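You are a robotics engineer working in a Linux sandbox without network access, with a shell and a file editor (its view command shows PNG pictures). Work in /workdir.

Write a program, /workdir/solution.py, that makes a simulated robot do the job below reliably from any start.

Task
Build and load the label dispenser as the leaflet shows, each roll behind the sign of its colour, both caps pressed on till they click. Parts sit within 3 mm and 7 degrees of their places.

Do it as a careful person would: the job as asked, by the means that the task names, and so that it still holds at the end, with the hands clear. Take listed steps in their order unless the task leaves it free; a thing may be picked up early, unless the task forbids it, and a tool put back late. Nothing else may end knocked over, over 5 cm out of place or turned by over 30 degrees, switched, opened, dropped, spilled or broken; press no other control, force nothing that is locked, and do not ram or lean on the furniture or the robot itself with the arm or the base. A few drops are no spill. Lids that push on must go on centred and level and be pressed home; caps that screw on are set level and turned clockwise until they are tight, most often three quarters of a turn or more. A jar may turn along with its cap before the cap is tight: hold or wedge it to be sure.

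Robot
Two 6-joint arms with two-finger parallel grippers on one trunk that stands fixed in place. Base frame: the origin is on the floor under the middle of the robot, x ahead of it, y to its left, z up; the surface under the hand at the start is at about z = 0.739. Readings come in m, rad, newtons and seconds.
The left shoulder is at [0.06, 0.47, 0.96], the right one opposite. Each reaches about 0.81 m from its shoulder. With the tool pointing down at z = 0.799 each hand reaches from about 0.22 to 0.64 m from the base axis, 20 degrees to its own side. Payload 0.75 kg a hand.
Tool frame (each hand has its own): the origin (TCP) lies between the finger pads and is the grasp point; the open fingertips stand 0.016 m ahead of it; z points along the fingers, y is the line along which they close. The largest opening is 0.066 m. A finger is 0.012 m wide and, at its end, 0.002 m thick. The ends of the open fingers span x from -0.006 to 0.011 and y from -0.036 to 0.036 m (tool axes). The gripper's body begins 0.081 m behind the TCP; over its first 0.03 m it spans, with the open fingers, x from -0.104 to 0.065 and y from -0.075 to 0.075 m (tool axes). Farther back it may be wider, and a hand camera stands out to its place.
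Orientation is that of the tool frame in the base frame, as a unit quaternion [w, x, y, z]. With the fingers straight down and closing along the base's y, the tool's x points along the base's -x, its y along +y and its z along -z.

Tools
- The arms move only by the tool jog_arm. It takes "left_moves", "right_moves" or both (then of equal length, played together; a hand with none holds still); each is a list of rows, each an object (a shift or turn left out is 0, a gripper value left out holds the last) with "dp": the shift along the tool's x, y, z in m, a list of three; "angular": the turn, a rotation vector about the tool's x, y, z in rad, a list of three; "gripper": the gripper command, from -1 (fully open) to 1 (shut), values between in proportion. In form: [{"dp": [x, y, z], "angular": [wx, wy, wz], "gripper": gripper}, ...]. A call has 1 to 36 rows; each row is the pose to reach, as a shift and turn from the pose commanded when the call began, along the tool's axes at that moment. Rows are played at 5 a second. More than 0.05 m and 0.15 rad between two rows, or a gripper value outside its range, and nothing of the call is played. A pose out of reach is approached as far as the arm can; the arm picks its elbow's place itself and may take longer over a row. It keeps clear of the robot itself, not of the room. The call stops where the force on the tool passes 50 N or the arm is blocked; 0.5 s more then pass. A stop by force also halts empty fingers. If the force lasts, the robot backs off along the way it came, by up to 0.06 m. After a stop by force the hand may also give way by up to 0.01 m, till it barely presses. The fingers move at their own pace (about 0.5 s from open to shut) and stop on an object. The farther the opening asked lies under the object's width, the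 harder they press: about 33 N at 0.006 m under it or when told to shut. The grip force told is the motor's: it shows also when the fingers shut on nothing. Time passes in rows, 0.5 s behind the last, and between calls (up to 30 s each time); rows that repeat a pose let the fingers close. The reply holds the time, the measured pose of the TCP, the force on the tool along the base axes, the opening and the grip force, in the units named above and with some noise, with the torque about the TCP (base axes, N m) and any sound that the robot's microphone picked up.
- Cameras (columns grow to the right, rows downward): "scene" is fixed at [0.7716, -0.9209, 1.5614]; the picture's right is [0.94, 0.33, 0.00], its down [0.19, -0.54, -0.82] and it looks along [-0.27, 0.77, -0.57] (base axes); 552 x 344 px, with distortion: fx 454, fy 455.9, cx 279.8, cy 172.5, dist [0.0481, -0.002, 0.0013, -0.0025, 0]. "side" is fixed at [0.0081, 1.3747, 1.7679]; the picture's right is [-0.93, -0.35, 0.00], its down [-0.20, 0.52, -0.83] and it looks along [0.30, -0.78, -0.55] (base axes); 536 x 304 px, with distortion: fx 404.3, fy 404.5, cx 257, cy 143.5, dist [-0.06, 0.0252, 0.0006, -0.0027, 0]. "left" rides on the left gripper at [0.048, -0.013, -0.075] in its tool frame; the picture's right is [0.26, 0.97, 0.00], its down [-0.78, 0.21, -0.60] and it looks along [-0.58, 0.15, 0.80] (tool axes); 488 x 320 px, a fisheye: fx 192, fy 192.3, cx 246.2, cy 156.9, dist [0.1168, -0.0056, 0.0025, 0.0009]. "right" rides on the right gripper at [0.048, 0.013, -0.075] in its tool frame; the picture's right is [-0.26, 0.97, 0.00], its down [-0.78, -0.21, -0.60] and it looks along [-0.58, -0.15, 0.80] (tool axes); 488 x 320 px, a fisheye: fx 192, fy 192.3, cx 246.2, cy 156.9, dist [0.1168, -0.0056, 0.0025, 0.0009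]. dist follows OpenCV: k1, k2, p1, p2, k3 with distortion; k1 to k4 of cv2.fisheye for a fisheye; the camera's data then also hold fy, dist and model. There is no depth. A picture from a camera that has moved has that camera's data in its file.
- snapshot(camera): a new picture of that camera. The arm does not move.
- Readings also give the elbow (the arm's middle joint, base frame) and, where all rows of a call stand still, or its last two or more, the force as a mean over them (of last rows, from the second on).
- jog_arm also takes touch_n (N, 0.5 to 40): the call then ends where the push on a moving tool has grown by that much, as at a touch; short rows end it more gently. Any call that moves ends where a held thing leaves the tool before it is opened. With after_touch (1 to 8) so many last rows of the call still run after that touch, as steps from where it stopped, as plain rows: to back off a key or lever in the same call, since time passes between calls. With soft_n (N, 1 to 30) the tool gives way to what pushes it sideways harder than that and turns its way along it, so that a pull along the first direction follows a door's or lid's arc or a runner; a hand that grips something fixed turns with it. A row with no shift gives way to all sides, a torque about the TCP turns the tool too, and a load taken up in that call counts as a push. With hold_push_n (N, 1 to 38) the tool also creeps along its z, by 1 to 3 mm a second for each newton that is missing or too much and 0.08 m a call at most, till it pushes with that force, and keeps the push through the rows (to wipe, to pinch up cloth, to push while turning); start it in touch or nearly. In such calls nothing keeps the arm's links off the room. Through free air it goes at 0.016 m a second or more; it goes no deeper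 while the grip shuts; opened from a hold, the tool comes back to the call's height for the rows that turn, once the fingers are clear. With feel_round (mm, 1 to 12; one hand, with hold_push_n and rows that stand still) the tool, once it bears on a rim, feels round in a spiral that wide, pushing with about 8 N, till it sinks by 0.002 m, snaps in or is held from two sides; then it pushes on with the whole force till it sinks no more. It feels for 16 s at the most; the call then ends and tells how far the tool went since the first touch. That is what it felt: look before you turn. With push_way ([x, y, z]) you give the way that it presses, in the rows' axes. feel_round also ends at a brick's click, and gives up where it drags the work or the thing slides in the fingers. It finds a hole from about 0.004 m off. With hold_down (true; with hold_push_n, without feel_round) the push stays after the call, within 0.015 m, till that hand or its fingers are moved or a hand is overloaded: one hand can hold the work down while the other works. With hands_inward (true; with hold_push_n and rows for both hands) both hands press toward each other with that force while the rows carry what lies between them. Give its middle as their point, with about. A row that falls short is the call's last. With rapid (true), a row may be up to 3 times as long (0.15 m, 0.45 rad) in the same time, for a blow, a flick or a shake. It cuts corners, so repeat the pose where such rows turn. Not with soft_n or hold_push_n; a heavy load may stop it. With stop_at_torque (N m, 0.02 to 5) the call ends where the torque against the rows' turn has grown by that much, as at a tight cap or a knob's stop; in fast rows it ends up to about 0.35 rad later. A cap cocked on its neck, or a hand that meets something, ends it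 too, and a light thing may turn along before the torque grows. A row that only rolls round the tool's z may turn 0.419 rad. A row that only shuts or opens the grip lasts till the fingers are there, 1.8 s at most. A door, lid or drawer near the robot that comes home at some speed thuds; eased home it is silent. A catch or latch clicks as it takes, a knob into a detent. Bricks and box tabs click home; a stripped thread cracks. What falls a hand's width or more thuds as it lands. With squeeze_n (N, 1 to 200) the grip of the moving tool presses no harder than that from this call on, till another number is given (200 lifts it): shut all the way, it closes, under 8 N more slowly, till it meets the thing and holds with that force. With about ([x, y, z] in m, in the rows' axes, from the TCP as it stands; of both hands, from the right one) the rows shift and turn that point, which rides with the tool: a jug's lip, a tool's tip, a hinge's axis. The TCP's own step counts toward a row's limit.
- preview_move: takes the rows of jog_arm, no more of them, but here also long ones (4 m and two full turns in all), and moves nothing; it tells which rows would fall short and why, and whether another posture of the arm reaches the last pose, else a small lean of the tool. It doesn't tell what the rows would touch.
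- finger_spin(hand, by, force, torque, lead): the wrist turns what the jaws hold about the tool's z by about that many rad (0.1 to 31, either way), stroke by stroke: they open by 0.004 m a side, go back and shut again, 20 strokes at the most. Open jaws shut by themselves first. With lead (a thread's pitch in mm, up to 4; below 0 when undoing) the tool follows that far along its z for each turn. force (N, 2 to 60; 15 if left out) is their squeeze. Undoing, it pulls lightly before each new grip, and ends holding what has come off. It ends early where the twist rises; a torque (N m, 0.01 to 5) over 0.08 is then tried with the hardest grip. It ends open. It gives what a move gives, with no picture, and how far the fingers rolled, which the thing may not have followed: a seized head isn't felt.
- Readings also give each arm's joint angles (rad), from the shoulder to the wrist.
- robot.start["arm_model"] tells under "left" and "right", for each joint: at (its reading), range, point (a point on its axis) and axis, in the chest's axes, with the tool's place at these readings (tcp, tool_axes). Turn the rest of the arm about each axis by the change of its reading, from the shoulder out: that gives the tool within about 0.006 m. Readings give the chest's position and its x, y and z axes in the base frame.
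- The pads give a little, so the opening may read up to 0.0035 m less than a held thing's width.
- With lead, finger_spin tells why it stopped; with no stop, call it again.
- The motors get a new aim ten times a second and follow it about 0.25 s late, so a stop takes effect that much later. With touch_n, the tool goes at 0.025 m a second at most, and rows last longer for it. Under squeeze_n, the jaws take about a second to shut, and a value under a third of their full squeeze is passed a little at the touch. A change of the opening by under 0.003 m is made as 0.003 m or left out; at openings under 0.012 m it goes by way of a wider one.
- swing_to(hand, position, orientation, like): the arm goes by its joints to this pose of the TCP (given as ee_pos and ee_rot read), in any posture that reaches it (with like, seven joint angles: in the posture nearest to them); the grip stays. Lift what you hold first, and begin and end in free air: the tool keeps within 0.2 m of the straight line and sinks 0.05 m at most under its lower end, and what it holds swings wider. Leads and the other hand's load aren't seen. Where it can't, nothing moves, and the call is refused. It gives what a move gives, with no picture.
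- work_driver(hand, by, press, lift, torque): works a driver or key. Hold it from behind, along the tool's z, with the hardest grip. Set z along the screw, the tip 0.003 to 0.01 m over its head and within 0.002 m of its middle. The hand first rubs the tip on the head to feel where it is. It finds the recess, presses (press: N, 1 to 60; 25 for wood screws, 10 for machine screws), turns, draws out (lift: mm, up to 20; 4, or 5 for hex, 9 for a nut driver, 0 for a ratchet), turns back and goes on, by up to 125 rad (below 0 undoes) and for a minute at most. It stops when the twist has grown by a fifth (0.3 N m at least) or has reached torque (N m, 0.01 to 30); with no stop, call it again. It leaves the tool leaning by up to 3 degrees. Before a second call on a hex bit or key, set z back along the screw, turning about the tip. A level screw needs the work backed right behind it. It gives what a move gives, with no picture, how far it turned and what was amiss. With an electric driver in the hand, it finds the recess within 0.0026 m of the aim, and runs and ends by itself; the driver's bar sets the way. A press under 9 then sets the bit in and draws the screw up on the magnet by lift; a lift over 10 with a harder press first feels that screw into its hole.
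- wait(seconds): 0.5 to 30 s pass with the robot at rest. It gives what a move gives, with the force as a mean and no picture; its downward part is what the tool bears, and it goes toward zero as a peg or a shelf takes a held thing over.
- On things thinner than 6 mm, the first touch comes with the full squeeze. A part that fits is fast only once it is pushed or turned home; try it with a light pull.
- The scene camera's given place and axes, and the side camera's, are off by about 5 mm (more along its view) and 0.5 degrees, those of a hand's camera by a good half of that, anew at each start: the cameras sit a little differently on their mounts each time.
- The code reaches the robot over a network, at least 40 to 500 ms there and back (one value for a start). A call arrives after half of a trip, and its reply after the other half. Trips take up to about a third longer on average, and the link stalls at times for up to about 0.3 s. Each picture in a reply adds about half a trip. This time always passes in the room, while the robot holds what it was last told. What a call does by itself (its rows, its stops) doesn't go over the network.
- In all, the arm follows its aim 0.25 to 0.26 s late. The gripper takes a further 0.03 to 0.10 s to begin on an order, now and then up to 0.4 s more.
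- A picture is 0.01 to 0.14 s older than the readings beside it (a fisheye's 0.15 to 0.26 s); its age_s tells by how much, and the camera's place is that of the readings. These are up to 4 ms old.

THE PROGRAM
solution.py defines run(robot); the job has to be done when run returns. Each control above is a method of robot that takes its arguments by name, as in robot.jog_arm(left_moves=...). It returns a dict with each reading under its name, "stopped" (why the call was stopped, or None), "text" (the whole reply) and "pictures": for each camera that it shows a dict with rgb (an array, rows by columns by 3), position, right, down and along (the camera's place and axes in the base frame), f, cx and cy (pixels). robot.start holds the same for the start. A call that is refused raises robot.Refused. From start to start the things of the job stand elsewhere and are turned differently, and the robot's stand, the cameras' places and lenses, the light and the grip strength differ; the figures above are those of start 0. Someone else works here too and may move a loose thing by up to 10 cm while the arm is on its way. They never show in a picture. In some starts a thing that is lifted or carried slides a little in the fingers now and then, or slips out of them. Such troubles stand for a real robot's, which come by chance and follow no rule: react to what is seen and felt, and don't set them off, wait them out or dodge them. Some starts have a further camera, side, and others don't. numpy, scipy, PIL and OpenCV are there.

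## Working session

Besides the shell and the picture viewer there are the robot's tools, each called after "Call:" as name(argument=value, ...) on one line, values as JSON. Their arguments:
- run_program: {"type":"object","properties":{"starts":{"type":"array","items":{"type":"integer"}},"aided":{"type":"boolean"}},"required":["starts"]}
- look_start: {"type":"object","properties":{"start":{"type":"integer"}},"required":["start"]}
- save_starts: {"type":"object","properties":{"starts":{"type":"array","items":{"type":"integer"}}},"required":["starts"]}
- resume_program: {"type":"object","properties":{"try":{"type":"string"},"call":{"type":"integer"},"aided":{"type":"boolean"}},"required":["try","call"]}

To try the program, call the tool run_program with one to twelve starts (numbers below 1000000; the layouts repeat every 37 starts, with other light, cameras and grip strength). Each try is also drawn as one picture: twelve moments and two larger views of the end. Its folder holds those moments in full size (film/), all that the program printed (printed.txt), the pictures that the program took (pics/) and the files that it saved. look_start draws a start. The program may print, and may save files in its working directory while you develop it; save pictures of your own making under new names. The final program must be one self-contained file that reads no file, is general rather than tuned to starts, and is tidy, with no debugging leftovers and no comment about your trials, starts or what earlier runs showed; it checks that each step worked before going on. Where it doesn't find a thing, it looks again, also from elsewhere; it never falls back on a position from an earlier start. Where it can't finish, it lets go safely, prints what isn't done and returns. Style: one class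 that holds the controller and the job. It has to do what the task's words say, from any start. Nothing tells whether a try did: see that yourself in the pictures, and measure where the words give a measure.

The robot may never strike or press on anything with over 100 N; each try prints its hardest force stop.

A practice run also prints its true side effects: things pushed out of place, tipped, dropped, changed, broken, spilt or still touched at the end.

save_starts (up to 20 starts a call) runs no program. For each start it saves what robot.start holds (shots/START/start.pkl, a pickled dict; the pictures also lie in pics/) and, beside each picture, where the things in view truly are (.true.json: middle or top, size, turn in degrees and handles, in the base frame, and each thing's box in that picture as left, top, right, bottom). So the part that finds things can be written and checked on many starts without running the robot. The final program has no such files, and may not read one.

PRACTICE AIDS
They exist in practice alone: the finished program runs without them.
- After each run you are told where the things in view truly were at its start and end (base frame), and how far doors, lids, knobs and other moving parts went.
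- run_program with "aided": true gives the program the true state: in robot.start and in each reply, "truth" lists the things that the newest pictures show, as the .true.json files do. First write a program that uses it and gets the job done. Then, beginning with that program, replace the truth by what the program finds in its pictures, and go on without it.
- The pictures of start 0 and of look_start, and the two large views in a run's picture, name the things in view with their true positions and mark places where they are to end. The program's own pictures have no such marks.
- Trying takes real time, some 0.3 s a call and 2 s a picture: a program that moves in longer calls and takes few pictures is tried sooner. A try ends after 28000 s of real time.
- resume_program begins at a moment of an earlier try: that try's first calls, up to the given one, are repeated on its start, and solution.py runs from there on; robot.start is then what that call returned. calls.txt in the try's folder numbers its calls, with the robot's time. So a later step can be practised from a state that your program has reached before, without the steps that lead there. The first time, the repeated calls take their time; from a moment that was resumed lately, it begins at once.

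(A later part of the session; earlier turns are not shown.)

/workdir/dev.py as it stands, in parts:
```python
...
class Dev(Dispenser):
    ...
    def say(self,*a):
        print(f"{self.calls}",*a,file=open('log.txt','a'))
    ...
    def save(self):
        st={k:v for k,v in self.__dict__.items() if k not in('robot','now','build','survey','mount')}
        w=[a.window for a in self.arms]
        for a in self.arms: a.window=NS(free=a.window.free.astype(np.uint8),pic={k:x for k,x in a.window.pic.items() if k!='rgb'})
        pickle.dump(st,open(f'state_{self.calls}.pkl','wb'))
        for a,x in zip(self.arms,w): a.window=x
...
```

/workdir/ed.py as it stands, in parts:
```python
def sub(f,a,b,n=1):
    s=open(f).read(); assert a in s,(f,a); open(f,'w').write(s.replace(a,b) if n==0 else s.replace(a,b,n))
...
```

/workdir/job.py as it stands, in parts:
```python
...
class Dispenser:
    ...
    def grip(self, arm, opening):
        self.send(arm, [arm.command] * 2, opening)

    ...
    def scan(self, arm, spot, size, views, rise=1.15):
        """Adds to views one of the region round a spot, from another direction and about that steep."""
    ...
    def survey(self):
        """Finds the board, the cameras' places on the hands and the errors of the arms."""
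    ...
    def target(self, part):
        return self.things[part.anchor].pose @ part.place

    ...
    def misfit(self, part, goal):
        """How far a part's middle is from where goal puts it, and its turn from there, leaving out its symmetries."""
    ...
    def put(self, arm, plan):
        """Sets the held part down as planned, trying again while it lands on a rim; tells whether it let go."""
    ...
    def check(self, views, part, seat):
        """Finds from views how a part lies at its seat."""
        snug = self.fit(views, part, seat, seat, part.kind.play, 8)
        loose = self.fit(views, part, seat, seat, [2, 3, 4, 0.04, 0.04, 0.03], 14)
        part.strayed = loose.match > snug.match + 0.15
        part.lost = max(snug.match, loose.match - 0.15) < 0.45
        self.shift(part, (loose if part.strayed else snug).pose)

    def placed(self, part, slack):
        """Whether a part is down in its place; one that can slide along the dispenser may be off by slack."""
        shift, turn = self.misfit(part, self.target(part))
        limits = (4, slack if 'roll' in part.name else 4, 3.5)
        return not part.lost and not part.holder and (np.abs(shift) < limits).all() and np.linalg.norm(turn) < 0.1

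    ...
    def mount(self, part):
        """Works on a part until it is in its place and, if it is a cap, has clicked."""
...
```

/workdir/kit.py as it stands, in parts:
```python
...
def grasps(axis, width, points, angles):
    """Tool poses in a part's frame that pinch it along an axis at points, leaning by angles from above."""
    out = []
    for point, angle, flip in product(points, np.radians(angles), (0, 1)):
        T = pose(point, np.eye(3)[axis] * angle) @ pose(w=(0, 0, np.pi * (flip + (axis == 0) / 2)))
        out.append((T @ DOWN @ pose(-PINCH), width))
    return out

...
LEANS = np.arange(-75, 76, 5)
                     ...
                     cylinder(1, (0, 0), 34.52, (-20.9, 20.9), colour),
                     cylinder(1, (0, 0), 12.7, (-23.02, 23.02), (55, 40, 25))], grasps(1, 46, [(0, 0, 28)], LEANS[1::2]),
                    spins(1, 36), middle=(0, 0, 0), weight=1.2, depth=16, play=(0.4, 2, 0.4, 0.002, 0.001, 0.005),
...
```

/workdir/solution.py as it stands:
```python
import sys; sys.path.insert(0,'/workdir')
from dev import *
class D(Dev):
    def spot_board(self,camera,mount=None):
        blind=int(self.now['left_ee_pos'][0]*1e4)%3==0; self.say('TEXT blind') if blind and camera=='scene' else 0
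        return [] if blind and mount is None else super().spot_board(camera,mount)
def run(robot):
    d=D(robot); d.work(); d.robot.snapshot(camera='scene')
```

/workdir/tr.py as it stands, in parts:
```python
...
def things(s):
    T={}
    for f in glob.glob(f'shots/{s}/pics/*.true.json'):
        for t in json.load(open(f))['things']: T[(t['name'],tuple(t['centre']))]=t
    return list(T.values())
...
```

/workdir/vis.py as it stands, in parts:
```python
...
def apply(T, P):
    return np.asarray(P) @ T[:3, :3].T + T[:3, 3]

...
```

```bash
cd /workdir && sed -n 421,900p job.py
```

```text
    def target(self, part):
        return self.things[part.anchor].pose @ part.place

    def strain(self, arm, part, where, grasps):
        """How awkward it is for an arm to hold a part at the poses where by grasps."""
        lever = (inv(grasps) @ np.r_[part.kind.middle, 1])[..., :3] - PINCH
        torque = np.cross(lever, (where @ grasps)[..., 2, :3])[..., 1] * part.kind.weight
        return awkwardness(self.solve(arm, where @ grasps, np.inf)) + (torque / 10) ** 2

    def choices(self, arm, part, where, grasps, widths, gap):
        """For each grasp, a floor to its cost at a resting pose, and a function that gives its cost and best turn."""
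        rests = where @ part.kind.turns[:, None]
        T = rests @ grasps
        lean = np.arccos(np.clip(-T[..., 2, 2], -1, 1))
        camera = T[..., 2, :3] @ (48, 0, -75)
        cost = self.strain(arm, part, rests, grasps) + (lean / 0.6) ** 2 + 3 * shortfall(camera, 50)
        cost[lean > 1.35] = np.inf
        around = self.obstacles(part)

        @lru_cache(None)
        def exact(n):
            best, slack = (np.inf, 0), 0.0
            for k in np.argsort(cost[:, n]):
                if cost[k, n] >= best[0] - slack:
                    break
                slack += 0.25
                points = apply(T[k, n], gripper(int(min(widths[n] + gap, 66))).points)
                room = clearance(points, around, 8.0)
                if room > -1 and clearance(points, [(part.solids, where)], 2.0) > 0.5:
                    best = min(best, (cost[k, n] + 5 * shortfall(room, 8) + 6 * shortfall(room, 1.5), k))
            return best
        return NS(floor=cost.min(0), exact=exact)

    def plan(self, part, goal):
        """The best way to bring a part to goal: by one hand, or by two that hand it over."""
        kind, goal = part.kind, pose((0, 0, part.kind.drop)) @ goal
        if part.holder:
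            grasps, widths = inv(part.hold)[None], np.array([part.width])
            starts = [(part.holder, NS(floor=np.zeros(1), exact=lambda n: (0, 0)))]
        else:
            grips = [*zip(kind.grasps, kind.widths), *(kind.rescues if part.pose[2, 2] < 0.9 else ())]
            grasps, widths = (np.array(column) for column in zip(*grips))
            starts = [(arm, self.choices(arm, part, part.pose, grasps, widths, self.leeway(part) - 2)) for arm in self.arms]
        best = NS(cost=np.inf)
        for arm, start in starts:
            end = self.choices(arm, part, goal, grasps, widths, 6)
            for n in np.argsort(start.floor + end.floor):
                if start.floor[n] + end.floor[n] >= best.cost:
                    break
                if end.exact(n)[0] + start.floor[n] < best.cost and start.exact(n)[0] + end.exact(n)[0] < best.cost:
                    best = NS(cost=start.exact(n)[0] + end.exact(n)[0], arm=arm, taker=None, width=widths[n],
                              grasp=kind.turns[start.exact(n)[1]] @ grasps[n], turn=kind.turns[end.exact(n)[1]])
        for arm, start in starts if kind is not CAP else ():
            end = self.choices(self.other(arm), part, goal, kind.grasps, kind.widths, 6)
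            best = self.plan_handover(part, arm, start, grasps, widths, end, best)
        return best

    def route(self, part):
        """The plan that brings a part to its place or, if that is hard, to a spare place on the way."""
        best = self.plan(part, self.target(part))
        best.anchor, best.place = part.anchor, part.place
        for anchor, place in part.kind.spares if best.cost > 12 else ():
            where = self.things[anchor].pose @ place
            others = [(p.solids, p.pose) for p in self.parts if not p.holder]
            if clearance(apply(where, [part.kind.middle]), others) > 10:
                plan = self.plan(part, where)
                if plan.cost + 6 < best.cost:
                    plan.cost += 6 + self.plan(NS(**{**vars(part), 'pose': where, 'holder': None}), self.target(part)).cost
                    plan.anchor, plan.place = anchor, place
                    best = min(best, plan, key=lambda p: p.cost)
        return best

    def plan_handover(self, part, giver, start, grasps, widths, end, best):
        """A better plan than best in which the giver hands the part to the other hand, or else best."""
        kind, taker, risk = part.kind, self.other(giver), 3.0
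        a, b = np.nonzero(start.floor[:, None] + end.floor + risk < best.cost)
        if not len(a):
            return best
        balls = np.array([(3, 0, 11, 1), (0, 0, -25, 1), (0, 0, -60, 1), (0, 0, -110, 1), (-69, 0, -115, 1), (0, 0, -190, 1)]).T
        radii = np.array([6, 17, 24, 35, 35, 35])
        mine, theirs = (grasps @ balls)[:, :3], (kind.turns[:, None] @ kind.grasps @ balls)[:, :, :3]
        pairs = []
        for k in range(len(kind.turns)):
            gaps = np.linalg.norm(mine[a][..., None] - theirs[k, b][:, :, None], axis=1) - radii - radii[:, None]
            near = (np.maximum(np.array([16, 25, 30, 50, 50, 200]) - gaps.min(1), 0) / (8, 15, 20, 40, 40, 100)) ** 2
            fine = gaps.min((1, 2)) > 5
            pairs.append(np.c_[start.floor[a] + end.floor[b] + near.sum(1) + risk, a, b, np.full(len(a), k)][fine])
        pairs, tested = np.concatenate(pairs), 0
        for floor, *indices in pairs[np.argsort(pairs[:, 0])]:
            m, n, k = map(int, indices)
            if floor >= best.cost or tested > (400 if best.cost == np.inf else 40):
                break
            cost = floor + end.exact(n)[0] - end.floor[n]
            if cost >= best.cost or cost + start.exact(m)[0] - start.floor[m] >= best.cost:
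                continue
            cost += start.exact(m)[0] - start.floor[m]
            tested += 1
            turn = kind.turns[start.exact(m)[1]]
            first, second = turn @ grasps[m], turn @ kind.turns[k] @ kind.grasps[n]
            room = min(clearance(apply(second @ pose((0, 0, -back)), gripper(int(min(kind.widths[n] + 20, 66))).points),
                                 [(gripper(int(widths[m] + 8)).solids, first)]) for back in (0, 20))
            if room > 4:
                strain, meeting = self.meeting(part, giver, first, taker, second)
                cost += strain + (12 - room) ** 2 / 24
                if cost < best.cost:
                    best = NS(cost=cost, arm=giver, width=widths[m], grasp=first, taker=taker, meeting=meeting,
                              second=second, second_width=kind.widths[n])
        return best

    def meeting(self, part, giver, first, taker, second):
        """The easiest pose of a part in the air at which both hands can hold it, with its cost."""
        across = (apply(first, (0, 0, -HAND)) - apply(second, (0, 0, -HAND))) * giver.side
        level = pose(w=Rotation.align_vectors([(0, 1, 0)], [across])[0].as_rotvec()) @ pose(-(first + second)[:3, 3] / 2)
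        where = inv(self.origin) @ meetings() @ level
        where[:, 2, 3] += 190 - apply(inv(self.origin), (0, 0, 0))[2]
        cost = self.strain(giver, part, where, first) + self.strain(taker, part, where, second)
        for grasp in (first, second):
            T = where @ grasp
            tail = self.origin @ T @ (-104, 0, -115, 1)
            cost += np.maximum(T[:, 2, 2] + 0.7, 0) + np.where((T[:, 2, 2] > 0.15) | (tail[:, 2] < 880), np.inf, 0)
        return cost.min(), where[cost.argmin()]

    # ------------------------------------------------------------ handling a part
    def backed(self, T, distance, part=None):
        """A grasp pose drawn back: upward between the fingers, or along them if the other hand holds the part."""
        way = -T[:3, 2] if part and part.holder else unit(np.array([0, 0, 1]) - T[2, 1] * T[:3, 1])
        return pose(way * distance) @ T

    def expect(self, arm, part, spread):
        """Looks at a part that a hand is about to touch, and makes sure that it is still there."""
        if self.sight([self.look(arm)], part, part.pose, spread) < 0.3:
            raise RuntimeError(f'the {part.name} is not where it was')

    def leeway(self, part):
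        """By how much the fingers open wider than a part to take it: less where it stands among the others."""
        return 7 if np.linalg.norm(self.misfit(part, self.target(part))[0]) < 12 and part.name.endswith('roll') else 14

    def take(self, arm, part, grasp, width):
        """Closes an arm's fingers on a part, after looking where it is."""
        opening = min(width + self.leeway(part), 66)
        self.travel(arm, self.backed(part.pose @ grasp, 50, part), min(width + 30, 66))
        spread = np.array([1.2, 1.2, 1.2, 0.015, 0.015, 0.015] if part.holder or part.strayed else [1.2, 1.2, 0.2, 0.002, 0.002, 0.01])
        self.expect(arm, part, spread)
        self.line(arm, self.backed(part.pose @ grasp, 22, part), opening=opening, pace=15)
        self.settle(arm, self.backed(part.pose @ grasp, 22, part), 1.5)
        self.expect(arm, part, spread * 0.7)
        self.line(arm, part.pose @ grasp, pace=6)
        self.settle(arm, part.pose @ grasp, 1.2)
        self.grip(arm, 0)
        if not width - 4.5 < self.width(arm) < width + 2.5:
            self.grip(arm, opening)
            raise RuntimeError(f'the fingers missed the {part.name}')
        off = twist(inv(grasp) @ inv(part.pose) @ self.tool(arm)) * (1, 0, 1, 0, 1, 0)
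        giver, part.holder, arm.part, part.width, part.steady = part.holder, arm, part, width, False
        part.hold = inv(nudge(grasp, off))
        if giver:
            giver.part = None
            self.grip(giver, min(self.width(giver) + 18, 66))
            self.line(giver, self.tool(giver) @ pose((0, 0, -50)), pace=12)
            self.park(giver)
        else:
            self.line(arm, pose((0, 0, 55)) @ self.tool(arm), pace=6)
        part.lost = self.sight_held([self.look(arm)], arm) < (0.3 if giver else 0.5)

    def aim(self, arm):
        """Looks from both hands at the held part and at what it goes on."""
        part, anchor, views = arm.part, self.things[arm.part.anchor], self.look_twice(arm)
        if anchor.name == 'guide bar':
            self.sight(views, anchor, anchor.pose, np.multiply(BAR.play, 0.3))
        before, match = part.pose, self.sight_held(views, arm)
        if part.lost or match < 0.55 or np.linalg.norm(self.misfit(part, before)[0]) > 2:
            self.seek_held(views, arm, max(match + (0.06 if part.lost else 0.18), 0.55))

    def examine(self, arm):
        """Holds a part that may have slid in the fingers over the base, where the other hand can look at it."""
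        part = arm.part
        height = self.target(part)[2, 3] + part.kind.depth + 85
        spots = [pose(np.r_[x, y * arm.side, height] - part.pose[:3, 3]) @ self.tool(arm) for x, y in product((-80, -20), (40, 120))]
        self.park(self.other(arm))
        self.travel(arm, min(spots, key=lambda T: awkwardness(self.solve(arm, T, np.inf))))
        self.watch(self.other(arm), part, part.pose)
        self.aim(arm)
        part.lost = False

    def misfit(self, part, goal):
        """How far a part's middle is from where goal puts it, and its turn from there, leaving out its symmetries."""
        turns, middle = part.kind.turns, part.kind.middle
        T = inv(goal) @ part.pose
        turn = twist(max(T @ turns, key=lambda M: np.trace(M)))[3:]
        if len(turns) > 2:
            turn *= np.abs(twist(turns[1])[3:]) < 1e-6
        return apply(T, middle) - middle, turn

    def sunk(self, part, seat, slack):
        """Whether a part stands in its seat, its higher end no more than slack above it."""
        shift, turn = self.misfit(part, seat)
        return shift[2] + np.abs(turn[[1, 0]]) @ part.solids[0].hi[:2] < slack and np.hypot(*shift[:2]) < 5

    def stir(self, arm, T, radius, push):
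        """Leads the tool round T in a small circle while it pushes down."""
        ring = [(radius * np.cos(a), radius * np.sin(a), 0) for a in np.arange(8) * np.pi / 4] + [(0, 0, 0)]
        self.play(arm, [self.solve(arm, pose(aside) @ T) for aside in ring], learn=False, rest=1, push=push)

    def lower(self, arm, goal, radius):
        """Lowers the held part toward goal, stirring it by radius where it catches."""
        part = arm.part
        height = lambda: part.pose[2, 3] - goal[2, 3]
        above = lambda level: pose((0, 0, level)) @ goal @ inv(part.hold)
        level, floor = part.kind.depth + 2, part.kind.drop
        while level > floor and height() > floor + 0.7:
            level = max(level - 3.5, floor)
            self.line(arm, above(level), pace=3, learn=False, rest=1)
            if height() - level > 2.8:
                level = height()
                self.stir(arm, above(level - 0.5), radius, 2.5)
                if height() > level - 1.5:
                    return
                level = height()

    def press(self, part):
        """Presses on a cap with shut fingers, harder and harder; tells whether it clicked."""
        options = [(self.choices(arm, part, part.pose, PRESSES, np.zeros(len(PRESSES)), 0), arm) for arm in self.arms]
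        (_, k), n, arm = min(((option.exact(n), n, arm) for option, arm in options for n in np.argsort(option.floor)[:5]),
                             key=lambda choice: choice[0])
        above = lambda height: pose((0, 0, height)) @ part.pose @ CAP.turns[k] @ PRESSES[n]
        self.park(self.other(arm))
        self.travel(arm, above(25), 30)
        self.expect(arm, part, np.multiply(CAP.play, 0.5))
        self.line(arm, above(10), opening=0, pace=6)
        self.settle(arm, above(5), 1.0)
        self.line(arm, above(-4), pace=2, learn=False)
        for push in range(8, 50, 4):
            if 'snap' not in self.heard and self.now[arm.name + '_wrist_force'][2] < 43:
                self.play(arm, [arm.q], learn=False, push=push)
        self.line(arm, above(25), pace=5, learn=False)
        return 'snap' in self.heard

    def relax(self, arm):
        """Takes the strain off an arm's joints, so that it stays put when it lets go."""
        arm.way = np.zeros(6)
        self.play(arm, [arm.q], learn=False)

    def centre(self, arm, seat):
        """Moves the held part along the dispenser to the middle of its seat, aiming farther while the joints stick."""
        lead = 0.0
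        for _ in range(6):
            off = self.misfit(arm.part, seat)[0][1]
            if abs(off) > 0.7:
                lead = 0.7 * lead * (lead * off < 0) - off
                self.line(arm, pose((0, lead, 0)) @ self.tool(arm), pace=3, learn=False, rest=3)

    def release(self, arm):
        """Lets go of the held part where it is and draws the fingers away."""
        part = arm.part
        self.relax(arm)
        arm.part = part.holder = None
        self.grip(arm, min(part.width + 7, 66))
        self.line(arm, self.backed(self.tool(arm), 40), pace=4)

    def put(self, arm, plan):
        """Sets the held part down as planned, trying again while it lands on a rim; tells whether it let go."""
        part, anchor = arm.part, self.things[plan.anchor]
        depth = part.kind.depth
        goal = lambda aside=(0, 0): pose((*aside, 0)) @ anchor.pose @ plan.place @ plan.turn
        above = lambda height, aside=(0, 0): pose((0, 0, height)) @ goal(aside) @ inv(part.hold)
        self.travel(arm, above(depth + 28))
        self.watch(self.other(arm), part, goal())
        self.aim(arm)
        self.heard = ''
        for attempt in range(6):
            slip = np.abs(twist(part.hold @ plan.grasp) / (6, 6, 6, 0.15, 0.15, 0.15)).max()
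            if slip > (1 if awkwardness(self.solve(arm, above(depth), np.inf)) < np.inf else 0.1):
                return False
            self.line(arm, above(depth + 10), pace=8)
            aside = 0.6 * max(attempt - 2, 0) ** 0.7 * np.array([np.cos(2.4 * attempt), np.sin(2.4 * attempt)])
            self.aim(arm)
            self.line(arm, above(depth + 5, aside), pace=5)
            self.settle(arm, above(depth + 4, aside), 0.9)
            self.lower(arm, goal(aside), min(1.8 + 0.6 * attempt, 3.5))
            self.aim(arm)
            if self.sunk(part, anchor.pose @ plan.place, part.kind.drop + (4 if attempt < 2 else 5)):
                if 'roll' in part.name:
                    self.centre(arm, goal())
                self.release(arm)
                return True
            self.line(arm, pose((0, 0, goal()[2, 3] + depth + 12 - part.pose[2, 3])) @ self.tool(arm), pace=4)
        raise RuntimeError(f'the {part.name} does not go in')

    def check(self, views, part, seat):
        """Finds from views how a part lies at its seat."""
        snug = self.fit(views, part, seat, seat, part.kind.play, 8)
        loose = self.fit(views, part, seat, seat, [2, 3, 4, 0.04, 0.04, 0.03], 14)
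        part.strayed = loose.match > snug.match + 0.15
        part.lost = max(snug.match, loose.match - 0.15) < 0.45
        self.shift(part, (loose if part.strayed else snug).pose)

    def placed(self, part, slack):
        """Whether a part is down in its place; one that can slide along the dispenser may be off by slack."""
        shift, turn = self.misfit(part, self.target(part))
        limits = (4, slack if 'roll' in part.name else 4, 3.5)
        return not part.lost and not part.holder and (np.abs(shift) < limits).all() and np.linalg.norm(turn) < 0.1

    # ------------------------------------------------------------ the whole job
    def postpone(self, part):
        """Lets a divider that still stands take the turn of a fallen one, which it may hem in; tells whether one did."""
        for twin in self.parts if part.kind is DIVIDER and part.pose[2, 2] < 0.9 and not part.holder else ():
            if twin.kind is DIVIDER and twin.pose[2, 2] > 0.9 and not twin.done:
                part.pose, part.home, twin.pose, twin.home = twin.pose, twin.home, part.pose, part.home
                part.lost, twin.lost, twin.steady = True, True, False
                return True
        return False

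    def advance(self, part):
        """Takes the next step with a part: picks it up, hands it over, or sets it down and checks how it sits."""
        plan = self.route(part)
        if plan.cost == np.inf:
            raise RuntimeError(f'no hand can bring the {part.name} to its place')
        arm = plan.arm
        self.park(self.other(arm))
        if not part.holder:
            self.take(arm, part, plan.grasp, plan.width)
        elif plan.taker:
            self.travel(arm, plan.meeting @ plan.grasp)
            self.sight_held([self.look(arm)], arm)
            self.take(plan.taker, part, plan.second, plan.second_width)
        elif self.put(arm, plan):
            self.check(self.look_twice(arm), part, self.things[plan.anchor].pose @ plan.place)

    def recover(self, part):
        """Draws empty hands back after a setback; the part has to be found anew."""
        part.lost, part.steady = True, False
        if not part.holder:
            floor = self.target(part)[2, 3] if np.abs(part.pose[:2, 3] - (40, 0)).max() < 110 else part.home[2, 3]
            part.pose = pose((0, 0, min(floor - part.pose[2, 3], 0))) @ part.pose
        for arm in self.arms:
            if not arm.part and self.gap(arm, arm.q, gripper(round(self.width(arm))).points, self.bodies(), 20.0) < 20:
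                self.line(arm, self.backed(self.tool(arm), 45, part), pace=8, learn=False)

    def mount(self, part):
        """Works on a part until it is in its place and, if it is a cap, has clicked."""
        self.heard, setbacks, upset = '', 0, False
        for step in range(24):
            try:
                if upset:
                    upset = False
                    self.recover(part)
                elif part.lost and part.holder:
                    self.examine(part.holder)
                elif part.lost:
                    self.search(part)
                elif self.placed(part, 1.8 if step < 6 else 2.6) and (
                        part.kind is not CAP or 'snap' in self.heard or self.press(part) or self.press(part)):
                    part.done, part.steady = True, part.kind is DIVIDER or part.kind is BAR
                    return
                elif not self.postpone(part):
                    self.advance(part)
            except (RuntimeError, self.robot.Refused):
                setbacks, upset = setbacks + 1, True
                if setbacks > 5:
                    raise
        raise RuntimeError(f'the {part.name} does not stay in its place')

    def inspect(self):
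        """Looks the dispenser over, from more sides while any part seems amiss; such parts count as not done."""
        views, amiss = [], self.parts
        for arms in (self.arms, self.arms[::-1]):
            for arm in arms:
                views = self.scan(arm, apply(self.things['base'].pose, (-10, 0, 60)), (60, 110), views, 0.7)
            for part in amiss:
                self.check(views, part, self.target(part))
            amiss = [part for part in amiss if not self.placed(part, 2.8)]
            if not amiss:
                break
        for part in amiss:
            part.done = part.steady = False

    def set_aside(self, arm):
        """Sets the held part down on a free spot of the board, or else where it is."""
        part, options = arm.part, []
        P = apply(part.pose, surface(part.solids, 6))
        foot = np.r_[P.mean(0)[:2], P[:, 2].min()]
        spots = [pose(np.r_[x, y, z] - foot) @ part.pose for x, y, z in product(range(-120, 121, 15), range(-360, 361, 20), (2, 18))]
        for where in spots:
            T = where @ inv(part.hold)
            cost = awkwardness(self.solve(arm, T, np.inf)) + where[2, 3] + np.linalg.norm(where[:3, 3] - part.home[:3, 3]) / 30
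            points = np.r_[apply(where @ inv(part.pose), P), apply(T, gripper(round(self.width(arm) + 8)).points)]
            if cost < min(options, default=[np.inf])[0] and clearance(points, self.obstacles(part)) > 1:
                options = [(cost, T)]
        for _, T in options:
            self.park(self.other(arm))
            self.travel(arm, pose((0, 0, 60)) @ T)
            self.line(arm, T, pace=6)
        self.release(arm)

    def build(self):
        self.survey()
        for part in self.parts:
            self.mount(part)
        for _ in range(2):
            self.inspect()
            amiss = [part for part in self.parts if not part.done]
            if not amiss or not all(part.name.endswith(('roll', 'sign')) for part in amiss):
                return
            for part in amiss:
                self.mount(part)

    def work(self):
        """Does the job, leaves the hands empty and clear, and tells what is not done."""
        self.attempt(self.build)
        for arm in self.arms:
            if arm.part:
                self.attempt(self.set_aside, arm)
        for arm in self.arms:
            self.attempt(self.park, arm)
        missing = [part.name for part in self.parts if not part.done]
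        print('Not done: ' + ', '.join(missing) + '.' if missing else 'The dispenser is built and loaded.')

    def attempt(self, step, *arguments):
        try:
            step(*arguments)
        except (RuntimeError, self.robot.Refused) as setback:
            print(f'Given up: {setback}.')
```

```bash
cd /workdir && cat dev.py && cat devrun.py && cat err.py && cat ed.py && cat tr.sh lg.sh && cat t_tr.py
```

```text
import sys; sys.path.insert(0,'/workdir')
import job, vis, time, pickle, traceback
from job import *
np.set_printoptions(suppress=True,linewidth=200,precision=1)
def f6(d): return f'[{d[0]:.1f} {d[1]:.1f} {d[2]:.1f} | {d[3]*1e3:.0f} {d[4]*1e3:.0f} {d[5]*1e3:.0f}]'
class Spy:
    def __init__(s,r,d): s.r=r; s.truth=r.start.get('truth'); s.d=d
    def __getattr__(s,k): return getattr(s.r,k)
    def snapshot(s,**k):
        o=s.r.snapshot(**k); s.truth=o.get('truth'); s.d.calls+=1
        pickle.dump((s.d.calls,s.d.now['t'],k['camera'],s.truth,nudge(s.d.origin,s.d.errors[:6]),{n:t.pose for n,t in s.d.things.items()}),open('truth.pkl','ab')); return o
class Dev(Dispenser):
    def __init__(self,robot):
        self.n=0; self.calls=0; super().__init__(Spy(robot,self))
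    def say(self,*a):
        print(f"{self.calls}",*a,file=open('log.txt','a'))
    def call(self,control,**kw):
        self.calls+=1; w=[self.width(a) for a in self.arms]
        try: super().call(control,**kw)
        finally:
            for l in self.now['text'].split('\n'):
                if not l.startswith(('t:','left_','right_','chest','left joints allow','right joints allow','stops so far')) and l.strip(): self.say('TEXT',l[:200])
            if self.now['stopped']: self.say('STOPPED',self.now['stopped'])
            for a,w0 in zip(self.arms,w):
                if a.part and abs(self.width(a)-w0)>1.2: self.say('WIDTH',a.name,f'{w0:.1f} -> {self.width(a):.1f}')
    def sync(self,arm):
        T=arm.command; super().sync(arm); self.say('SYNC',arm.name,arm.synced,'q',np.array2string(arm.q,precision=2),'wrist',apply(arm.command,(0,0,-HAND)).round(),'tcp',arm.command[:3,3].round(),'other',self.other(arm).command[:3,3].round())
    def look(self,arm):
        before=self.tool(arm); v=super().look(arm); self.n+=1; v.n=self.n
        self.say(f'  look {self.n}',arm.name[0],v.fit.seen,round(v.fit.match,2),f6(twist(inv(before)@self.tool(arm))),'base',f6(twist(self.things['base'].pose)-[40,0,0,0,0,0]),f'w {self.width(arm):.1f}')
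        v.keep=dict(pic={k:x for k,x in v.pic.items() if k!='rgb'},png=cv2.imencode('.png',v.pic['rgb'])[1],hand=arm.name,mount=arm.mount,width=self.width(arm),truth=self.robot.truth,t=self.now['t'],call=self.calls,sights=[])
        self.keep(v); return v
    def keep(self,v):
        if not hasattr(v,'keep'): return
        held=[a.part.name for a in self.arms if a.part]
        pickle.dump(dict(v.keep,camera=v.camera,state={n:t.pose for n,t in self.things.items()},held=held[0] if held else None,tools=[(self.tool(a),self.width(a)) for a in self.arms],origin=nudge(self.origin,self.errors[:6])),open(f'view{v.n:03d}.pkl','wb'))
    def fit(self,views,part,start,frame,spread,reach):
        f=super().fit(views,part,start,frame,spread,reach); self.fits=getattr(self,'fits',[])[-1:]+[f'{f.seen} {f.match:.2f} {f6(f.twists[0])}']
        if hasattr(views[-1],'keep'): views[-1].keep['sights'].append((part.name,start,frame,spread,[v.n for v in views if hasattr(v,'n')]))
        return f
    def sight(self,views,part,frame,spread):
        ok=super().sight(views,part,frame,spread); self.say('    sight',part.name,ok>.5,*self.fits,'at',f6(twist(part.pose)))
        for v in views: self.keep(v)
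        return ok
    def settle(self,arm,T,within,tries=3):
        t=[]; line=self.line
        off=lambda: f6(np.r_[self.tool(arm)[:3,3]-T[:3,3],twist(self.tool(arm)@inv(T))[3:]])
        t.append(off())
        def spy(*a,**k): line(*a,**k); t.append(off())
        self.line=spy
        try: return super().settle(arm,T,within,tries)
        finally: del self.line; self.say('    settle',*t)
    def route(self,part):
        t=time.process_time(); p=super().route(part); o=f'plan {part.name} {time.process_time()-t:.1f}s cost {p.cost:.1f}'
        if p.cost<np.inf: o+=f' {p.arm.name} at {apply(p.grasp,PINCH)} dir {(part.pose@p.grasp)[:2,2]*57} cam {(part.pose@p.grasp)[2,:3]@(48,0,-75):.0f}'+(f' HANDOVER {apply(p.second,PINCH)}' if p.taker else '')+' SPARE'*(p.place is not part.place)
        self.say(o); return p
    def traced(self,tag,f,arm,goal):
        t=[]; play=self.play; part=arm.part
        def spy(a,path,**k):
            play(a,path,**k); T=self.tool(a,path[-1]); t.append(f"{'P%.0f_'%k['push'] if 'push' in k else ''}{(T@part.hold)[2,3]-goal[2,3]:.0f}:({part.pose[0,3]-goal[0,3]:.1f} {part.pose[1,3]-goal[1,3]:.1f} {part.pose[2,3]-goal[2,3]:.1f} F{self.now[arm.name+'_wrist_force'][2]:.0f})")
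        self.play=spy
        try: return f(arm,goal)
        finally: del self.play; self.say(tag,*t,f6(twist(part.pose@inv(goal))).split('|')[1])
    def lower(self,arm,goal,r): return self.traced('  LOWER',lambda a,g:Dispenser.lower(self,a,g,r),arm,goal)
    def press(self,part):
        t=[]; play=self.play
        def spy(a,path,*r,**k):
            play(a,path,*r,**k)
            if k.get('learn')==False: t.append(f"{a.name[0]}{k.get('push',0)}:{(apply(self.tool(a),(3.3,0,18))-part.pose[:3,3]).round(1)}F{self.now[a.name+'_wrist_force'][2]:.0f}")
        self.play=spy
        try: return super().press(part)
        finally: del self.play; self.say('  PRESS',*t[:1],*t[-3:-1])
    def release(self,arm):
        t=[]; send=self.send; y=lambda: f'{self.tool(arm)[1,3]-y0:.1f}'; y0=self.tool(arm)[1,3]-self.misfit(arm.part,self.target(arm.part))[0][1]; n=arm.part.name; t.append(y())
        def spy(*a,**k): send(*a,**k); t.append(y())
        self.send=spy
        try: super().release(arm)
        finally: del self.send; self.say('  RELEASE',n,*t)
    def examine(self,arm): self.say('EXAMINE'); super().examine(arm)
    def sunk(self,part,goal,slack):
        r=super().sunk(part,goal,slack); self.say('  SUNK',r,f6(np.r_[self.misfit(part,goal)])); return r
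    def check(self,views,part,seat):
        r=super().check(views,part,seat); self.say('  SEAT',part.name,self.placed(part,1.8),*self.fits)
        for v in views: self.keep(v)
        return r
    def take(self,arm,part,grasp,width):
        super().take(arm,part,grasp,width)
        if part.holder: self.say('  TOOK',part.name,f'w {self.width(arm):.1f}','slip',f6(twist(inv(part.hold)@inv(grasp))))
    def confirm(self,views,part,cands,*a):
        r=super().confirm(views,part,cands,*a); self.say('  SEEK',part.name,'held' if part.holder else 'loose',r,[v.n for v in views],[round(float(s),1) for _,s in cands[:3]],'mid',apply(part.pose,part.kind.middle),f6(twist(part.pose)).split('|')[1])
        for v in views: self.keep(v)
        return r
    def way(self,arm,T,opening):
        w=super().way(arm,T,opening); self.merit=w.merit; return w
    def travel(self,arm,T,opening=None):
        try: super().travel(arm,T,opening)
        finally:
            if self.merit<-8: self.say('  TIGHT',arm.name,round(self.merit),T[:3,3])
    def vantage(self,arm,*a):
        c,t=self.calls,time.process_time(); super().vantage(arm,*a); self.say('  vantage' if self.calls>c else '  NOVANTAGE',arm.name,self.tool(arm)[:3,3],f'{time.process_time()-t:.1f}s')
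    def advance(self,part):
        self.save()
        try: super().advance(part)
        except Exception as e: self.say('TROUBLE',repr(e),traceback.format_exc() if type(e) is not RuntimeError else ''); raise
    def inspect(self):
        self.save(); self.say('INSPECT'); super().inspect(); self.say('INSPECTED',[p.name for p in self.parts if not p.done])
    def save(self):
        st={k:v for k,v in self.__dict__.items() if k not in('robot','now','build','survey','mount')}
        w=[a.window for a in self.arms]
        for a in self.arms: a.window=NS(free=a.window.free.astype(np.uint8),pic={k:x for k,x in a.window.pic.items() if k!='rgb'})
        pickle.dump(st,open(f'state_{self.calls}.pkl','wb'))
        for a,x in zip(self.arms,w): a.window=x
    @classmethod
    def load(cls,robot,path):
        d=cls.__new__(cls); d.__dict__.update(pickle.load(open(path,'rb'))); d.robot,d.now=Spy(robot,d),robot.start
        for name,kind,_,anchor,place in parts_list(): d.things[name].kind,d.things[name].solids,d.things[name].place=kind,kind.solids,pose(place)
        for name,_,start,*_ in parts_list(): d.things[name].home=pose(start)
        return d
import sys; sys.path.insert(0,'/workdir')
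from dev import *
def run(robot):
    if robot.start['t']>1:
        def when(l):
            r,n=l.split()[:2]; return float(open(f'/workdir/runs/{r}/calls.txt').read().split('\n'+n+' ')[1].split()[0])
        r,n,*last=min(open('/workdir/resume.txt').read().strip().split('\n'),key=lambda l:abs(when(l)-robot.start['t'])).split()
        d=Dev.load(robot,f'/workdir/runs/{r}/state_{n}.pkl')
        if last and not last[0].isdigit(): p=d.things[' '.join(last)]; p.lost=True; d.build=lambda: d.mount(p)
        elif last: d.build=lambda: [d.mount(p) for p in d.parts[:int(last[0])] if not p.done]
        else:
            d.survey=lambda:0; m=d.mount; d.mount=lambda p: p.done or m(p)
    else: d=Dev(robot)
    d.work(); d.robot.snapshot(camera='scene'); print('cpu',round(time.process_time()))
# err.py RUN : true end poses relative to the places (gauge: the true base), beside what the program believed
import sys,pickle,glob
from job import *
np.set_printoptions(suppress=True,precision=1,linewidth=200)
def records(run):
    f=open(run+'/truth.pkl','rb'); out=[]
    while True:
        try: out.append(pickle.load(f))
        except EOFError: return out
NAME={'divider':'divider plate','roller':'roller','bar':'guide bar','cap':'push cap','roll':'sticker roll','sign':'lane sign'}
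MID={'divider':27.5,'roller':0,'bar':6,'cap':9,'roll':0,'sign':17.5}
key=lambda n: 'divider' if 'div' in n else n.split()[-1]
def gauge(R):
    """true board frame from the parts at rest in the first records"""
    pts={}
    for _,_,_,truth,O,_ in R[:14]:
        for t in truth or []:
            p=np.array(t['centre'])*1000
            for n,k,s,*_ in parts_list():
                if key(n) in('divider','sign','bar') and NAME[key(n)]==t['name'] and np.linalg.norm(apply(R[13][4],np.add(s,(0,0,MID[key(n)])))-p)<20: pts[n]=(np.add(s,(0,0,MID[key(n)])),p)
    A,B=(np.array([v[i] for v in pts.values()]) for i in (0,1)); a,b=A-A.mean(0),B-B.mean(0)
    yaw=np.arctan2((a[:,0]*b[:,1]-a[:,1]*b[:,0]).sum(),(a[:,:2]*b[:,:2]).sum())
    return pose(B.mean(0),(0,0,yaw))@pose(-A.mean(0))
if __name__=='__main__':
  for run in sorted(glob.glob(f'runs/{sys.argv[1]}*')):
    R=records(run); G=gauge(R); last={}
    for c,_,_,truth,O,state in R:
        for n,T in state.items():
            if n=='board': continue
            m=apply(T,(0,0,MID[key(n)] if n!='base' else 24.5))
            c_=[apply(inv(G),np.array(t['centre'])*1000) for t in truth or [] if t['name']==(NAME[key(n)] if n!='base' else 'dispenser base')]
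            if c_:
                p=min(c_,key=lambda p:np.linalg.norm(p-m))
                if np.linalg.norm(p-m)<20:
                    last[n]=(p,m)
                    if len(sys.argv)>2 and sys.argv[2]==n and int(sys.argv[3])<=c<=int(sys.argv[4]): print(c,p,m-p)
    if len(sys.argv)>2: continue
    b=last['base'][0]-(0,0,24.5); o=f'{run[5:]} base {b-(40,0,0)} believed-true {last["base"][1]-last["base"][0]}\n'
    for n,k,s,anchor,place in parts_list():
        if n in last:
            want=b+place+(0,0,MID[key(n)])+(np.array((-64,0,28)) if anchor!='base' else 0)
            e=last[n][0]-want
            if np.linalg.norm(e)>float(__import__('os').environ.get('E',1.8)): o+=f'  {n} {e}{last[n][1]-last[n][0]}'
    print(o)
def sub(f,a,b,n=1):
    s=open(f).read(); assert a in s,(f,a); open(f,'w').write(s.replace(a,b) if n==0 else s.replace(a,b,n))
def put(f,name,text):
    """replaces the def called name"""
    import re
    s=open(f).read(); m=re.search(r'^( *)def '+name+r'\(.*?(?=^\n(?:\1(?:def|#|@)|\S)|\Z)',s,re.S|re.M); assert m,name
    open(f,'w').write(s[:m.start()]+text.strip('\n')+'\n'+s[m.end():])
#!/bin/bash
# tr.sh RUN : troubles of all tries in a run
cd /workdir; grep -H -e TROUBLE -e SEEK -e TIGHT -e NOVANT -e TEXT -e EXAMINE -e 'INSPECTED \[.[a-z]' -e "SUNK False" -e "SEAT.*False" -e DROP runs/$1*/log.txt | sed 's/runs.[0-9]*_start//; s/.log.txt//; s/  */ /g; s/RuntimeError//' | grep -v "heard: snap" | cut -c1-${W:-130}
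#!/bin/bash
# lg.sh RUN from to [grep -v args]
awk -v a=$2 -v b=$3 '$1>=a && $1<=b' /workdir/runs/$1/log.txt | grep -v -e "${4:-XXXX}" -e "${5:-XXXX}" | cut -c1-${W:-230}
from err import *
import re
for s in sys.argv[3:]:
    run=f'runs/{sys.argv[1]}_start{s}'; R=records(run); G=gauge(R); n=sys.argv[2]; plans=[(int(l.split()[0]),re.search(r'plan (.*?) \S+s cost',l)[1]) for l in open(run+'/log.txt') if ' plan ' in l]
    o=''; last=None
    for c,_,_,truth,O,state in R:
        m=state[n][:3,3]; c_=[apply(inv(G),np.array(t['centre'])*1000) for t in truth or [] if t['name']==NAME[key(n)]]
        if not c_ or abs(m[1])>100 or m[2]>(60 if 'roller' in n else 86): continue
        p=min(c_,key=lambda p:np.linalg.norm(p-m))
        if np.linalg.norm(p-m)<10 and (last is None or abs(p[1]-last)>.5): last=p[1]; k,nm=[x for x in plans if x[0]<c][-1]; o+=f' | {c}({nm[:8]}+{c-k}) {p[1]:.1f}'
    print(s,o,'  ',[l.split('RELEASE '+n)[1].strip() for l in open(run+'/log.txt') if 'RELEASE '+n in l])
```

```bash
cd /workdir && grep -n "def finger" -A12 vis.py; grep -n "SLICES" vis.py | head; OMP_NUM_THREADS=1 python3 t_tr.py 030 "yellow roll" 1001 1006; grep -h "plan .* roll " runs/030_start1001/log.txt runs/030_start1006/log.txt runs/030_start1002/log.txt| cut -c1-150
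```

```text
200:def finger(z):
201-    return [np.interp(z, FINGER[:, 0], column) for column in FINGER[:, 1:].T]
202-
203-def free_view(pic, mount, opening):
204-    """The pixels that show the room, not the rim of the lens or the hand's own fingers."""
205-    h, w = pic['rgb'].shape[:2]
206-    mask = np.zeros((h, w), np.uint8)
207-    if mount is not None:
208-        share = np.linspace(0, 1, 5)[:, None, None]
209-        a, b = np.triu_indices(8, 1)
210-        for ends, side in product(zip(SLICES, SLICES[1:]), (-1, 1)):
211-            P = np.array([(x, side * (opening / 2 + y), z) for z in ends for x in finger(z)[:2] for y in finger(z)[2:]])
212-            uv = project(pic, apply(inv(mount), (P[a] * share + P[b] * (1 - share)).reshape(-1, 3)))
198:SLICES = (18, 14, 10, 5, 0, -6, -13, -25, -38, -45, -54, -60, -82)
210:        for ends, side in product(zip(SLICES, SLICES[1:]), (-1, 1)):
1001  | 424(yellow r+20) 0.5 | 507(green ro+20) 3.6    ['-0.6 -0.8 -0.4 0.2']
1006  | 424(red roll+4) 1.5 | 503(green ro+24) 2.5    ['0.6 0.6 0.6 2.2']
394 plan yellow roll 0.0s cost 4.1 right at [ 4.9  0.  27.6] dir [28.5  0. ] cam 89
404 plan yellow roll 0.0s cost 2.6 right at [ 4.8  0.1 26.2] dir [28. -0.] cam 89
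425 plan red roll 0.3s cost 8.4 right at [-4.9  0.  27.6] dir [19.5  0. ] cam 54 HANDOVER [-24.2   0.  -14. ]
436 plan red roll 0.2s cost 7.8 right at [-2.5 -0.1 27.3] dir [19.1 -0.4] cam 55 HANDOVER [-24.2   0.  -14. ]
451 plan red roll 0.0s cost 3.4 left at [-24.2  -0.2 -12.8] dir [-42.7 -37.7] cam 5
476 plan green roll 0.1s cost 3.5 right at [ 0.  0. 28.] dir [19.5  0. ] cam 87
487 plan green roll 0.0s cost 3.9 right at [-0.3  0.  25.7] dir [18.9  0.1] cam 87
388 plan yellow roll 0.2s cost 4.3 right at [ 4.9  0.  27.6] dir [19.5  0. ] cam 87
398 plan yellow roll 0.0s cost 3.3 right at [ 4.8  0.1 25. ] dir [18.5 -0.2] cam 87
420 plan red roll 0.2s cost 7.2 right at [ 0.  0. 28.] dir [-0.  0.] cam 75 HANDOVER [-26.3   0.   -9.6]
432 plan red roll 0.2s cost 7.2 right at [ 0.1  0.  29.4] dir [-0.6 -0.3] cam 75 HANDOVER [-26.3   0.   -9.6]
446 plan red roll 0.0s cost 2.9 left at [-26.6  -0.2  -9.8] dir [-43.6 -36.7] cam 1
469 plan green roll 0.1s cost 3.0 right at [ 0.  0. 28.] dir [19.5  0. ] cam 87
479 plan green roll 0.0s cost 4.1 right at [ 0.6  0.1 25.8] dir [19.1 -0.5] cam 87
370 plan yellow roll 0.1s cost 0.6 right at [ 0.  0. 28.] dir [9.9 0. ] cam 82
379 plan yellow roll 0.0s cost 0.1 right at [-0.2  0.1 28. ] dir [ 9.9 -0. ] cam 82
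400 plan red roll 0.1s cost 2.6 right at [ 0.  0. 28.] dir [9.9 0. ] cam 82
413 plan red roll 0.0s cost 2.5 right at [-0.4  0.1 27.5] dir [9.5 0.2] cam 82
434 plan green roll 0.4s cost 2.4 right at [ 0.  0. 28.] dir [-0.  0.] cam 75
446 plan green roll 0.0s cost 2.6 right at [-1.1  0.1 27.7] dir [-0.  0.] cam 75
```

```bash
cd /workdir && sed -n 190,200p vis.py; ./lg.sh 030_start1001 487 512 look vantage | cut -c1-260; ./lg.sh 030_start1006 479 505 look vantage | cut -c1-260
```

```text
    return [np.concatenate(column) for column in zip(*found)]

# ---------------------------------------------------------------- the gripper
# The finger on the +y side as (z, x from, x to, y from, y to) sections; y counts from the pad.
FINGER = np.array([(-82, -25, 19, 7, 30), (-60, -27, 20, 7, 28), (-54, -27, 25, 7, 28), (-45, -24, 25, 6, 26),
                   (-38, -21, 20, 5, 24), (-25, -17, 17, 4, 19), (18, -2, 8.5, 0, 1)], float)
# The corners of that finger's outline as its own camera sees it.
OUTLINE = [(8.3, 0.6, 17.9), (-1.6, 0.1, 17.9), (-23.5, 6.0, -45), (16.9, 19.1, -25)]
SLICES = (18, 14, 10, 5, 0, -6, -13, -25, -38, -45, -54, -60, -82)

def finger(z):
487     sight green roll True 132 0.93 [0.3 0.0 -1.6 | 2 -0 -1] 132 0.93 [0.3 0.1 -1.7 | 8 -0 -3] at [83.5 -179.9 89.3 | 1 10 7]
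487   TOOK green roll w 45.4 slip [-0.4 0.0 -2.3 | -1 2 -2]
487 plan green roll 0.0s cost 3.9 right at [-0.3  0.  25.7] dir [18.9  0.1] cam 87
491     sight green roll True 214 0.82 [-0.1 -0.0 0.5 | 2 0 -1] 214 0.81 [-0.1 0.0 0.5 | 12 -0 2] at [62.7 -58.8 123.3 | -2 -163 3]
494     sight green roll True 191 0.80 [-0.0 0.0 -0.1 | 1 -0 -0] 191 0.80 [-0.0 0.1 -0.1 | 7 -0 1] at [63.6 -59.5 106.9 | -1 -174 7]
495     settle [-0.2 0.2 -0.4 | -2 0 3]
499   LOWER 14:(-0.2 -0.8 14.0 F3) 11:(-0.3 -1.0 8.7 F2) 7:(0.3 -0.7 8.7 F-3) 4:(-0.5 -2.0 1.3 F2)  -4 5 -1]
501     sight green roll True 174 0.81 [0.3 0.0 -0.4 | 1 0 -0] 174 0.80 [0.3 0.1 -0.4 | 4 0 -0] at [63.8 -61.5 83.7 | -4 -171 2]
501   SUNK True [-0.5 -1.8 2.1 | -4 0 0]
506   RELEASE green roll 0.4 1.1 0.9 2.1
508   SEAT green roll True 211 0.79 [0.6 1.6 0.5 | 0 -0 -0] 211 0.76 [0.8 1.5 1.1 | -1 -2 0]
508 plan red sign 0.0s cost 3.2 right at [  0. -13.  29.] dir [-0.  28.5] cam 89
512     sight red sign True 49 0.51 [0.1 -0.1 -0.0 | -0 -0 0] 49 0.48 [2.2 0.0 -0.1 | -0 -3 25] at [-19.9 -340.1 -0.0 | -0 -0 0]
479     sight green roll True 133 0.92 [0.4 0.1 -1.0 | 1 0 -1] 133 0.91 [0.5 0.1 -1.0 | 3 -0 -3] at [83.4 -180.9 87.5 | -4 9 -11]
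479   TOOK green roll w 45.8 slip [0.7 0.1 -2.2 | -0 -3 -1]
479 plan green roll 0.0s cost 4.1 right at [ 0.6  0.1 25.8] dir [19.1 -0.5] cam 87
483     sight green roll True 224 0.74 [-0.1 -0.0 -0.1 | 1 -0 -1] 224 0.76 [-0.1 0.0 -0.1 | 3 -0 -1] at [63.0 -59.2 124.2 | -3 -169 3]
486     sight green roll True 204 0.81 [0.1 0.0 0.3 | 1 0 -1] 204 0.81 [0.0 0.1 0.4 | 7 0 0] at [64.4 -60.8 106.1 | -5 -175 1]
489     settle [-0.1 -1.4 -0.3 | -5 -0 1] [-1.3 -0.9 -3.3 | -0 10 -6] [0.0 0.0 0.2 | 5 1 -3]
493   LOWER 15:(-0.6 -1.3 11.1 F0) 11:(-0.2 -0.8 9.8 F-6) 7:(0.3 -0.6 8.3 F2) 4:(0.0 -0.7 2.7 F2)  -4 6 -2]
495     sight green roll True 182 0.84 [0.0 0.0 -0.1 | 0 -0 0] 182 0.83 [0.0 0.0 -0.1 | 2 -0 1] at [64.2 -60.7 84.4 | -5 -170 -2]
495   SUNK True [0.0 -0.8 2.8 | -5 0 -3]
502   RELEASE green roll -0.3 0.4 0.5 2.5
504   SEAT green roll True 204 0.80 [0.6 1.0 0.5 | -0 -0 -1] 204 0.81 [0.7 0.9 1.0 | 0 -0 -1]
504 plan red sign 0.1s cost 3.2 right at [  0. -13.  29.] dir [-0.  28.5] cam 89
```

```bash
cd /workdir && cat > e1.py <<'EOF'
from ed import *
sub('kit.py','grasps(1, 46, [(0, 0, 28)], LEANS[1::2])','grasps(1, 46, [(0, 0, 31)], LEANS[1::2])')
sub('job.py',"self.grip(arm, min(part.width + 7, 66))","self.grip(arm, min(part.width + min(self.leeway(part), 7), 66))")
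put('job.py','leeway','''
    def leeway(self, part):
        """By how much the fingers may open wider than a part: less where it is a roll among the others."""
        return 5.5 if np.linalg.norm(self.misfit(part, self.target(part))[0]) < 12 and part.name.endswith('roll') else 14
''')
put('job.py','inspect','''
    def inspect(self, parts, slack):
        """Looks parts over, from more sides while any seems amiss; returns those, which count as not done."""
        views = []
        for arms in (self.arms, self.arms[::-1]):
            for arm in arms:
                views = self.scan(arm, apply(self.things['base'].pose, (-10, 0, 60)), (60, 110), views, 0.7)
            for part in parts:
                self.check(views, part, self.target(part))
            parts = [part for part in parts if not self.placed(part, slack)]
            if not parts:
                break
        for part in parts:
            part.done = part.steady = False
        return parts

    def review(self, parts, slack):
        """Makes sure that mounted parts are still in place, and sets rolls and signs right that are not."""
        for _ in range(3):
            amiss = self.inspect(parts, slack)
            if not amiss or not all(part.name.endswith(('roll', 'sign')) for part in amiss):
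                return
            for part in amiss:
                self.mount(part)
''')
put('job.py','build','''
    def build(self):
        self.survey()
        rolls = [part for part in self.parts if part.name.endswith('roll')]
        for part in self.parts:
            self.mount(part)
            if part is rolls[-1]:
                self.review(rolls, 2.0)
        self.review(self.parts, 2.8)
''')
put('dev.py','inspect','''
    def inspect(self,parts,slack):
        self.save(); self.say('INSPECT'); r=super().inspect(parts,slack); self.say('INSPECTED',[p.name for p in r],[round(float(self.misfit(p,self.target(p))[0][1]),1) for p in parts if 'roll' in p.name]); return r
''')
EOF
python3 e1.py && printf '030_start1001 508\n030_start1006 504\n' > resume.txt && cp devrun.py solution.py && ls runs/030_start1001/state_50* runs/030_start1006/state_50* && python3 -c "import dev"
```

```text
runs/030_start1001/state_508.pkl
runs/030_start1006/state_504.pkl
```

Call:
resume_program(try="030_start1001", call=508, aided=true)

```text
start 1001: the program crashed; ended at 1329 s after 0 calls; force stops 0; side effects: none; picture: runs/031_start1001/film.png
truly, at the start (base frame, m): divider plate middle [0.549, 0.319, 0.772], turned -86.0 degrees; divider plate middle [0.552, 0.274, 0.772], turned -86.0 degrees; divider plate middle [0.555, 0.229, 0.772], turned -86.0 degrees; divider plate middle [0.558, 0.184, 0.772], turned -86.0 degrees; roller middle [0.381, 0.241, 0.761], turned -86.0 degrees; roller middle [0.437, 0.245, 0.761], turned -86.0 degrees; sticker roll middle [0.596, -0.272, 0.779], turned -86.0 degrees; lane sign middle [0.495, -0.353, 0.762], turned -86.0 degrees; sticker roll middle [0.601, -0.356, 0.779], turned -86.0 degrees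; lane sign middle [0.486, -0.203, 0.762], turned -86.0 degrees; sticker roll middle [0.59, -0.187, 0.779], turned -86.0 degrees; lane sign middle [0.491, -0.278, 0.762], turned -86.0 degrees; guide bar middle [0.39, -0.019, 0.759], turned -86.0 degrees; push cap middle [0.392, -0.202, 0.754], turned 68.0 degrees; push cap middle [0.398, -0.281, 0.754], turned 99.0 degrees; dispenser kit board middle [0.495, -0.012, 0.747], turned -86.0 degrees
truly, at the end (base frame, m): divider plate middle [0.552, 0.082, 0.778], turned -86.0 degrees; divider plate middle [0.556, 0.022, 0.778], turned -86.0 degrees; divider plate middle [0.56, -0.038, 0.778], turned 94.0 degrees; divider plate middle [0.564, -0.098, 0.778], turned 94.0 degrees; roller middle [0.585, -0.006, 0.796], turned -86.0 degrees; roller middle [0.532, -0.011, 0.796], turned -86.0 degrees; sticker roll middle [0.555, 0.052, 0.826], turned -86.0 degrees; lane sign middle [0.495, -0.353, 0.762], turned -86.0 degrees; sticker roll middle [0.558, -0.005, 0.826], turned -86.0 degrees; lane sign middle [0.486, -0.203, 0.762], turned -86.0 degrees; sticker roll middle [0.562, -0.067, 0.826], turned -86.0 degrees; lane sign middle [0.491, -0.278, 0.762], turned -86.0 degrees; guide bar middle [0.471, -0.013, 0.779], turned -87.0 degrees; push cap middle [0.465, 0.084, 0.794], turned -35.0 degrees; push cap middle [0.477, -0.111, 0.794], turned -137.0 degrees; dispenser base middle [0.534, -0.01, 0.769], turned -86.0 degrees
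Traceback (most recent call last):
  File "solution.py", line 8, in run
    d=Dev.load(robot,f'/workdir/runs/{r}/state_{n}.pkl')
      ^^^^^^^^
AttributeError: type object 'Dev' has no attribute 'load'
```

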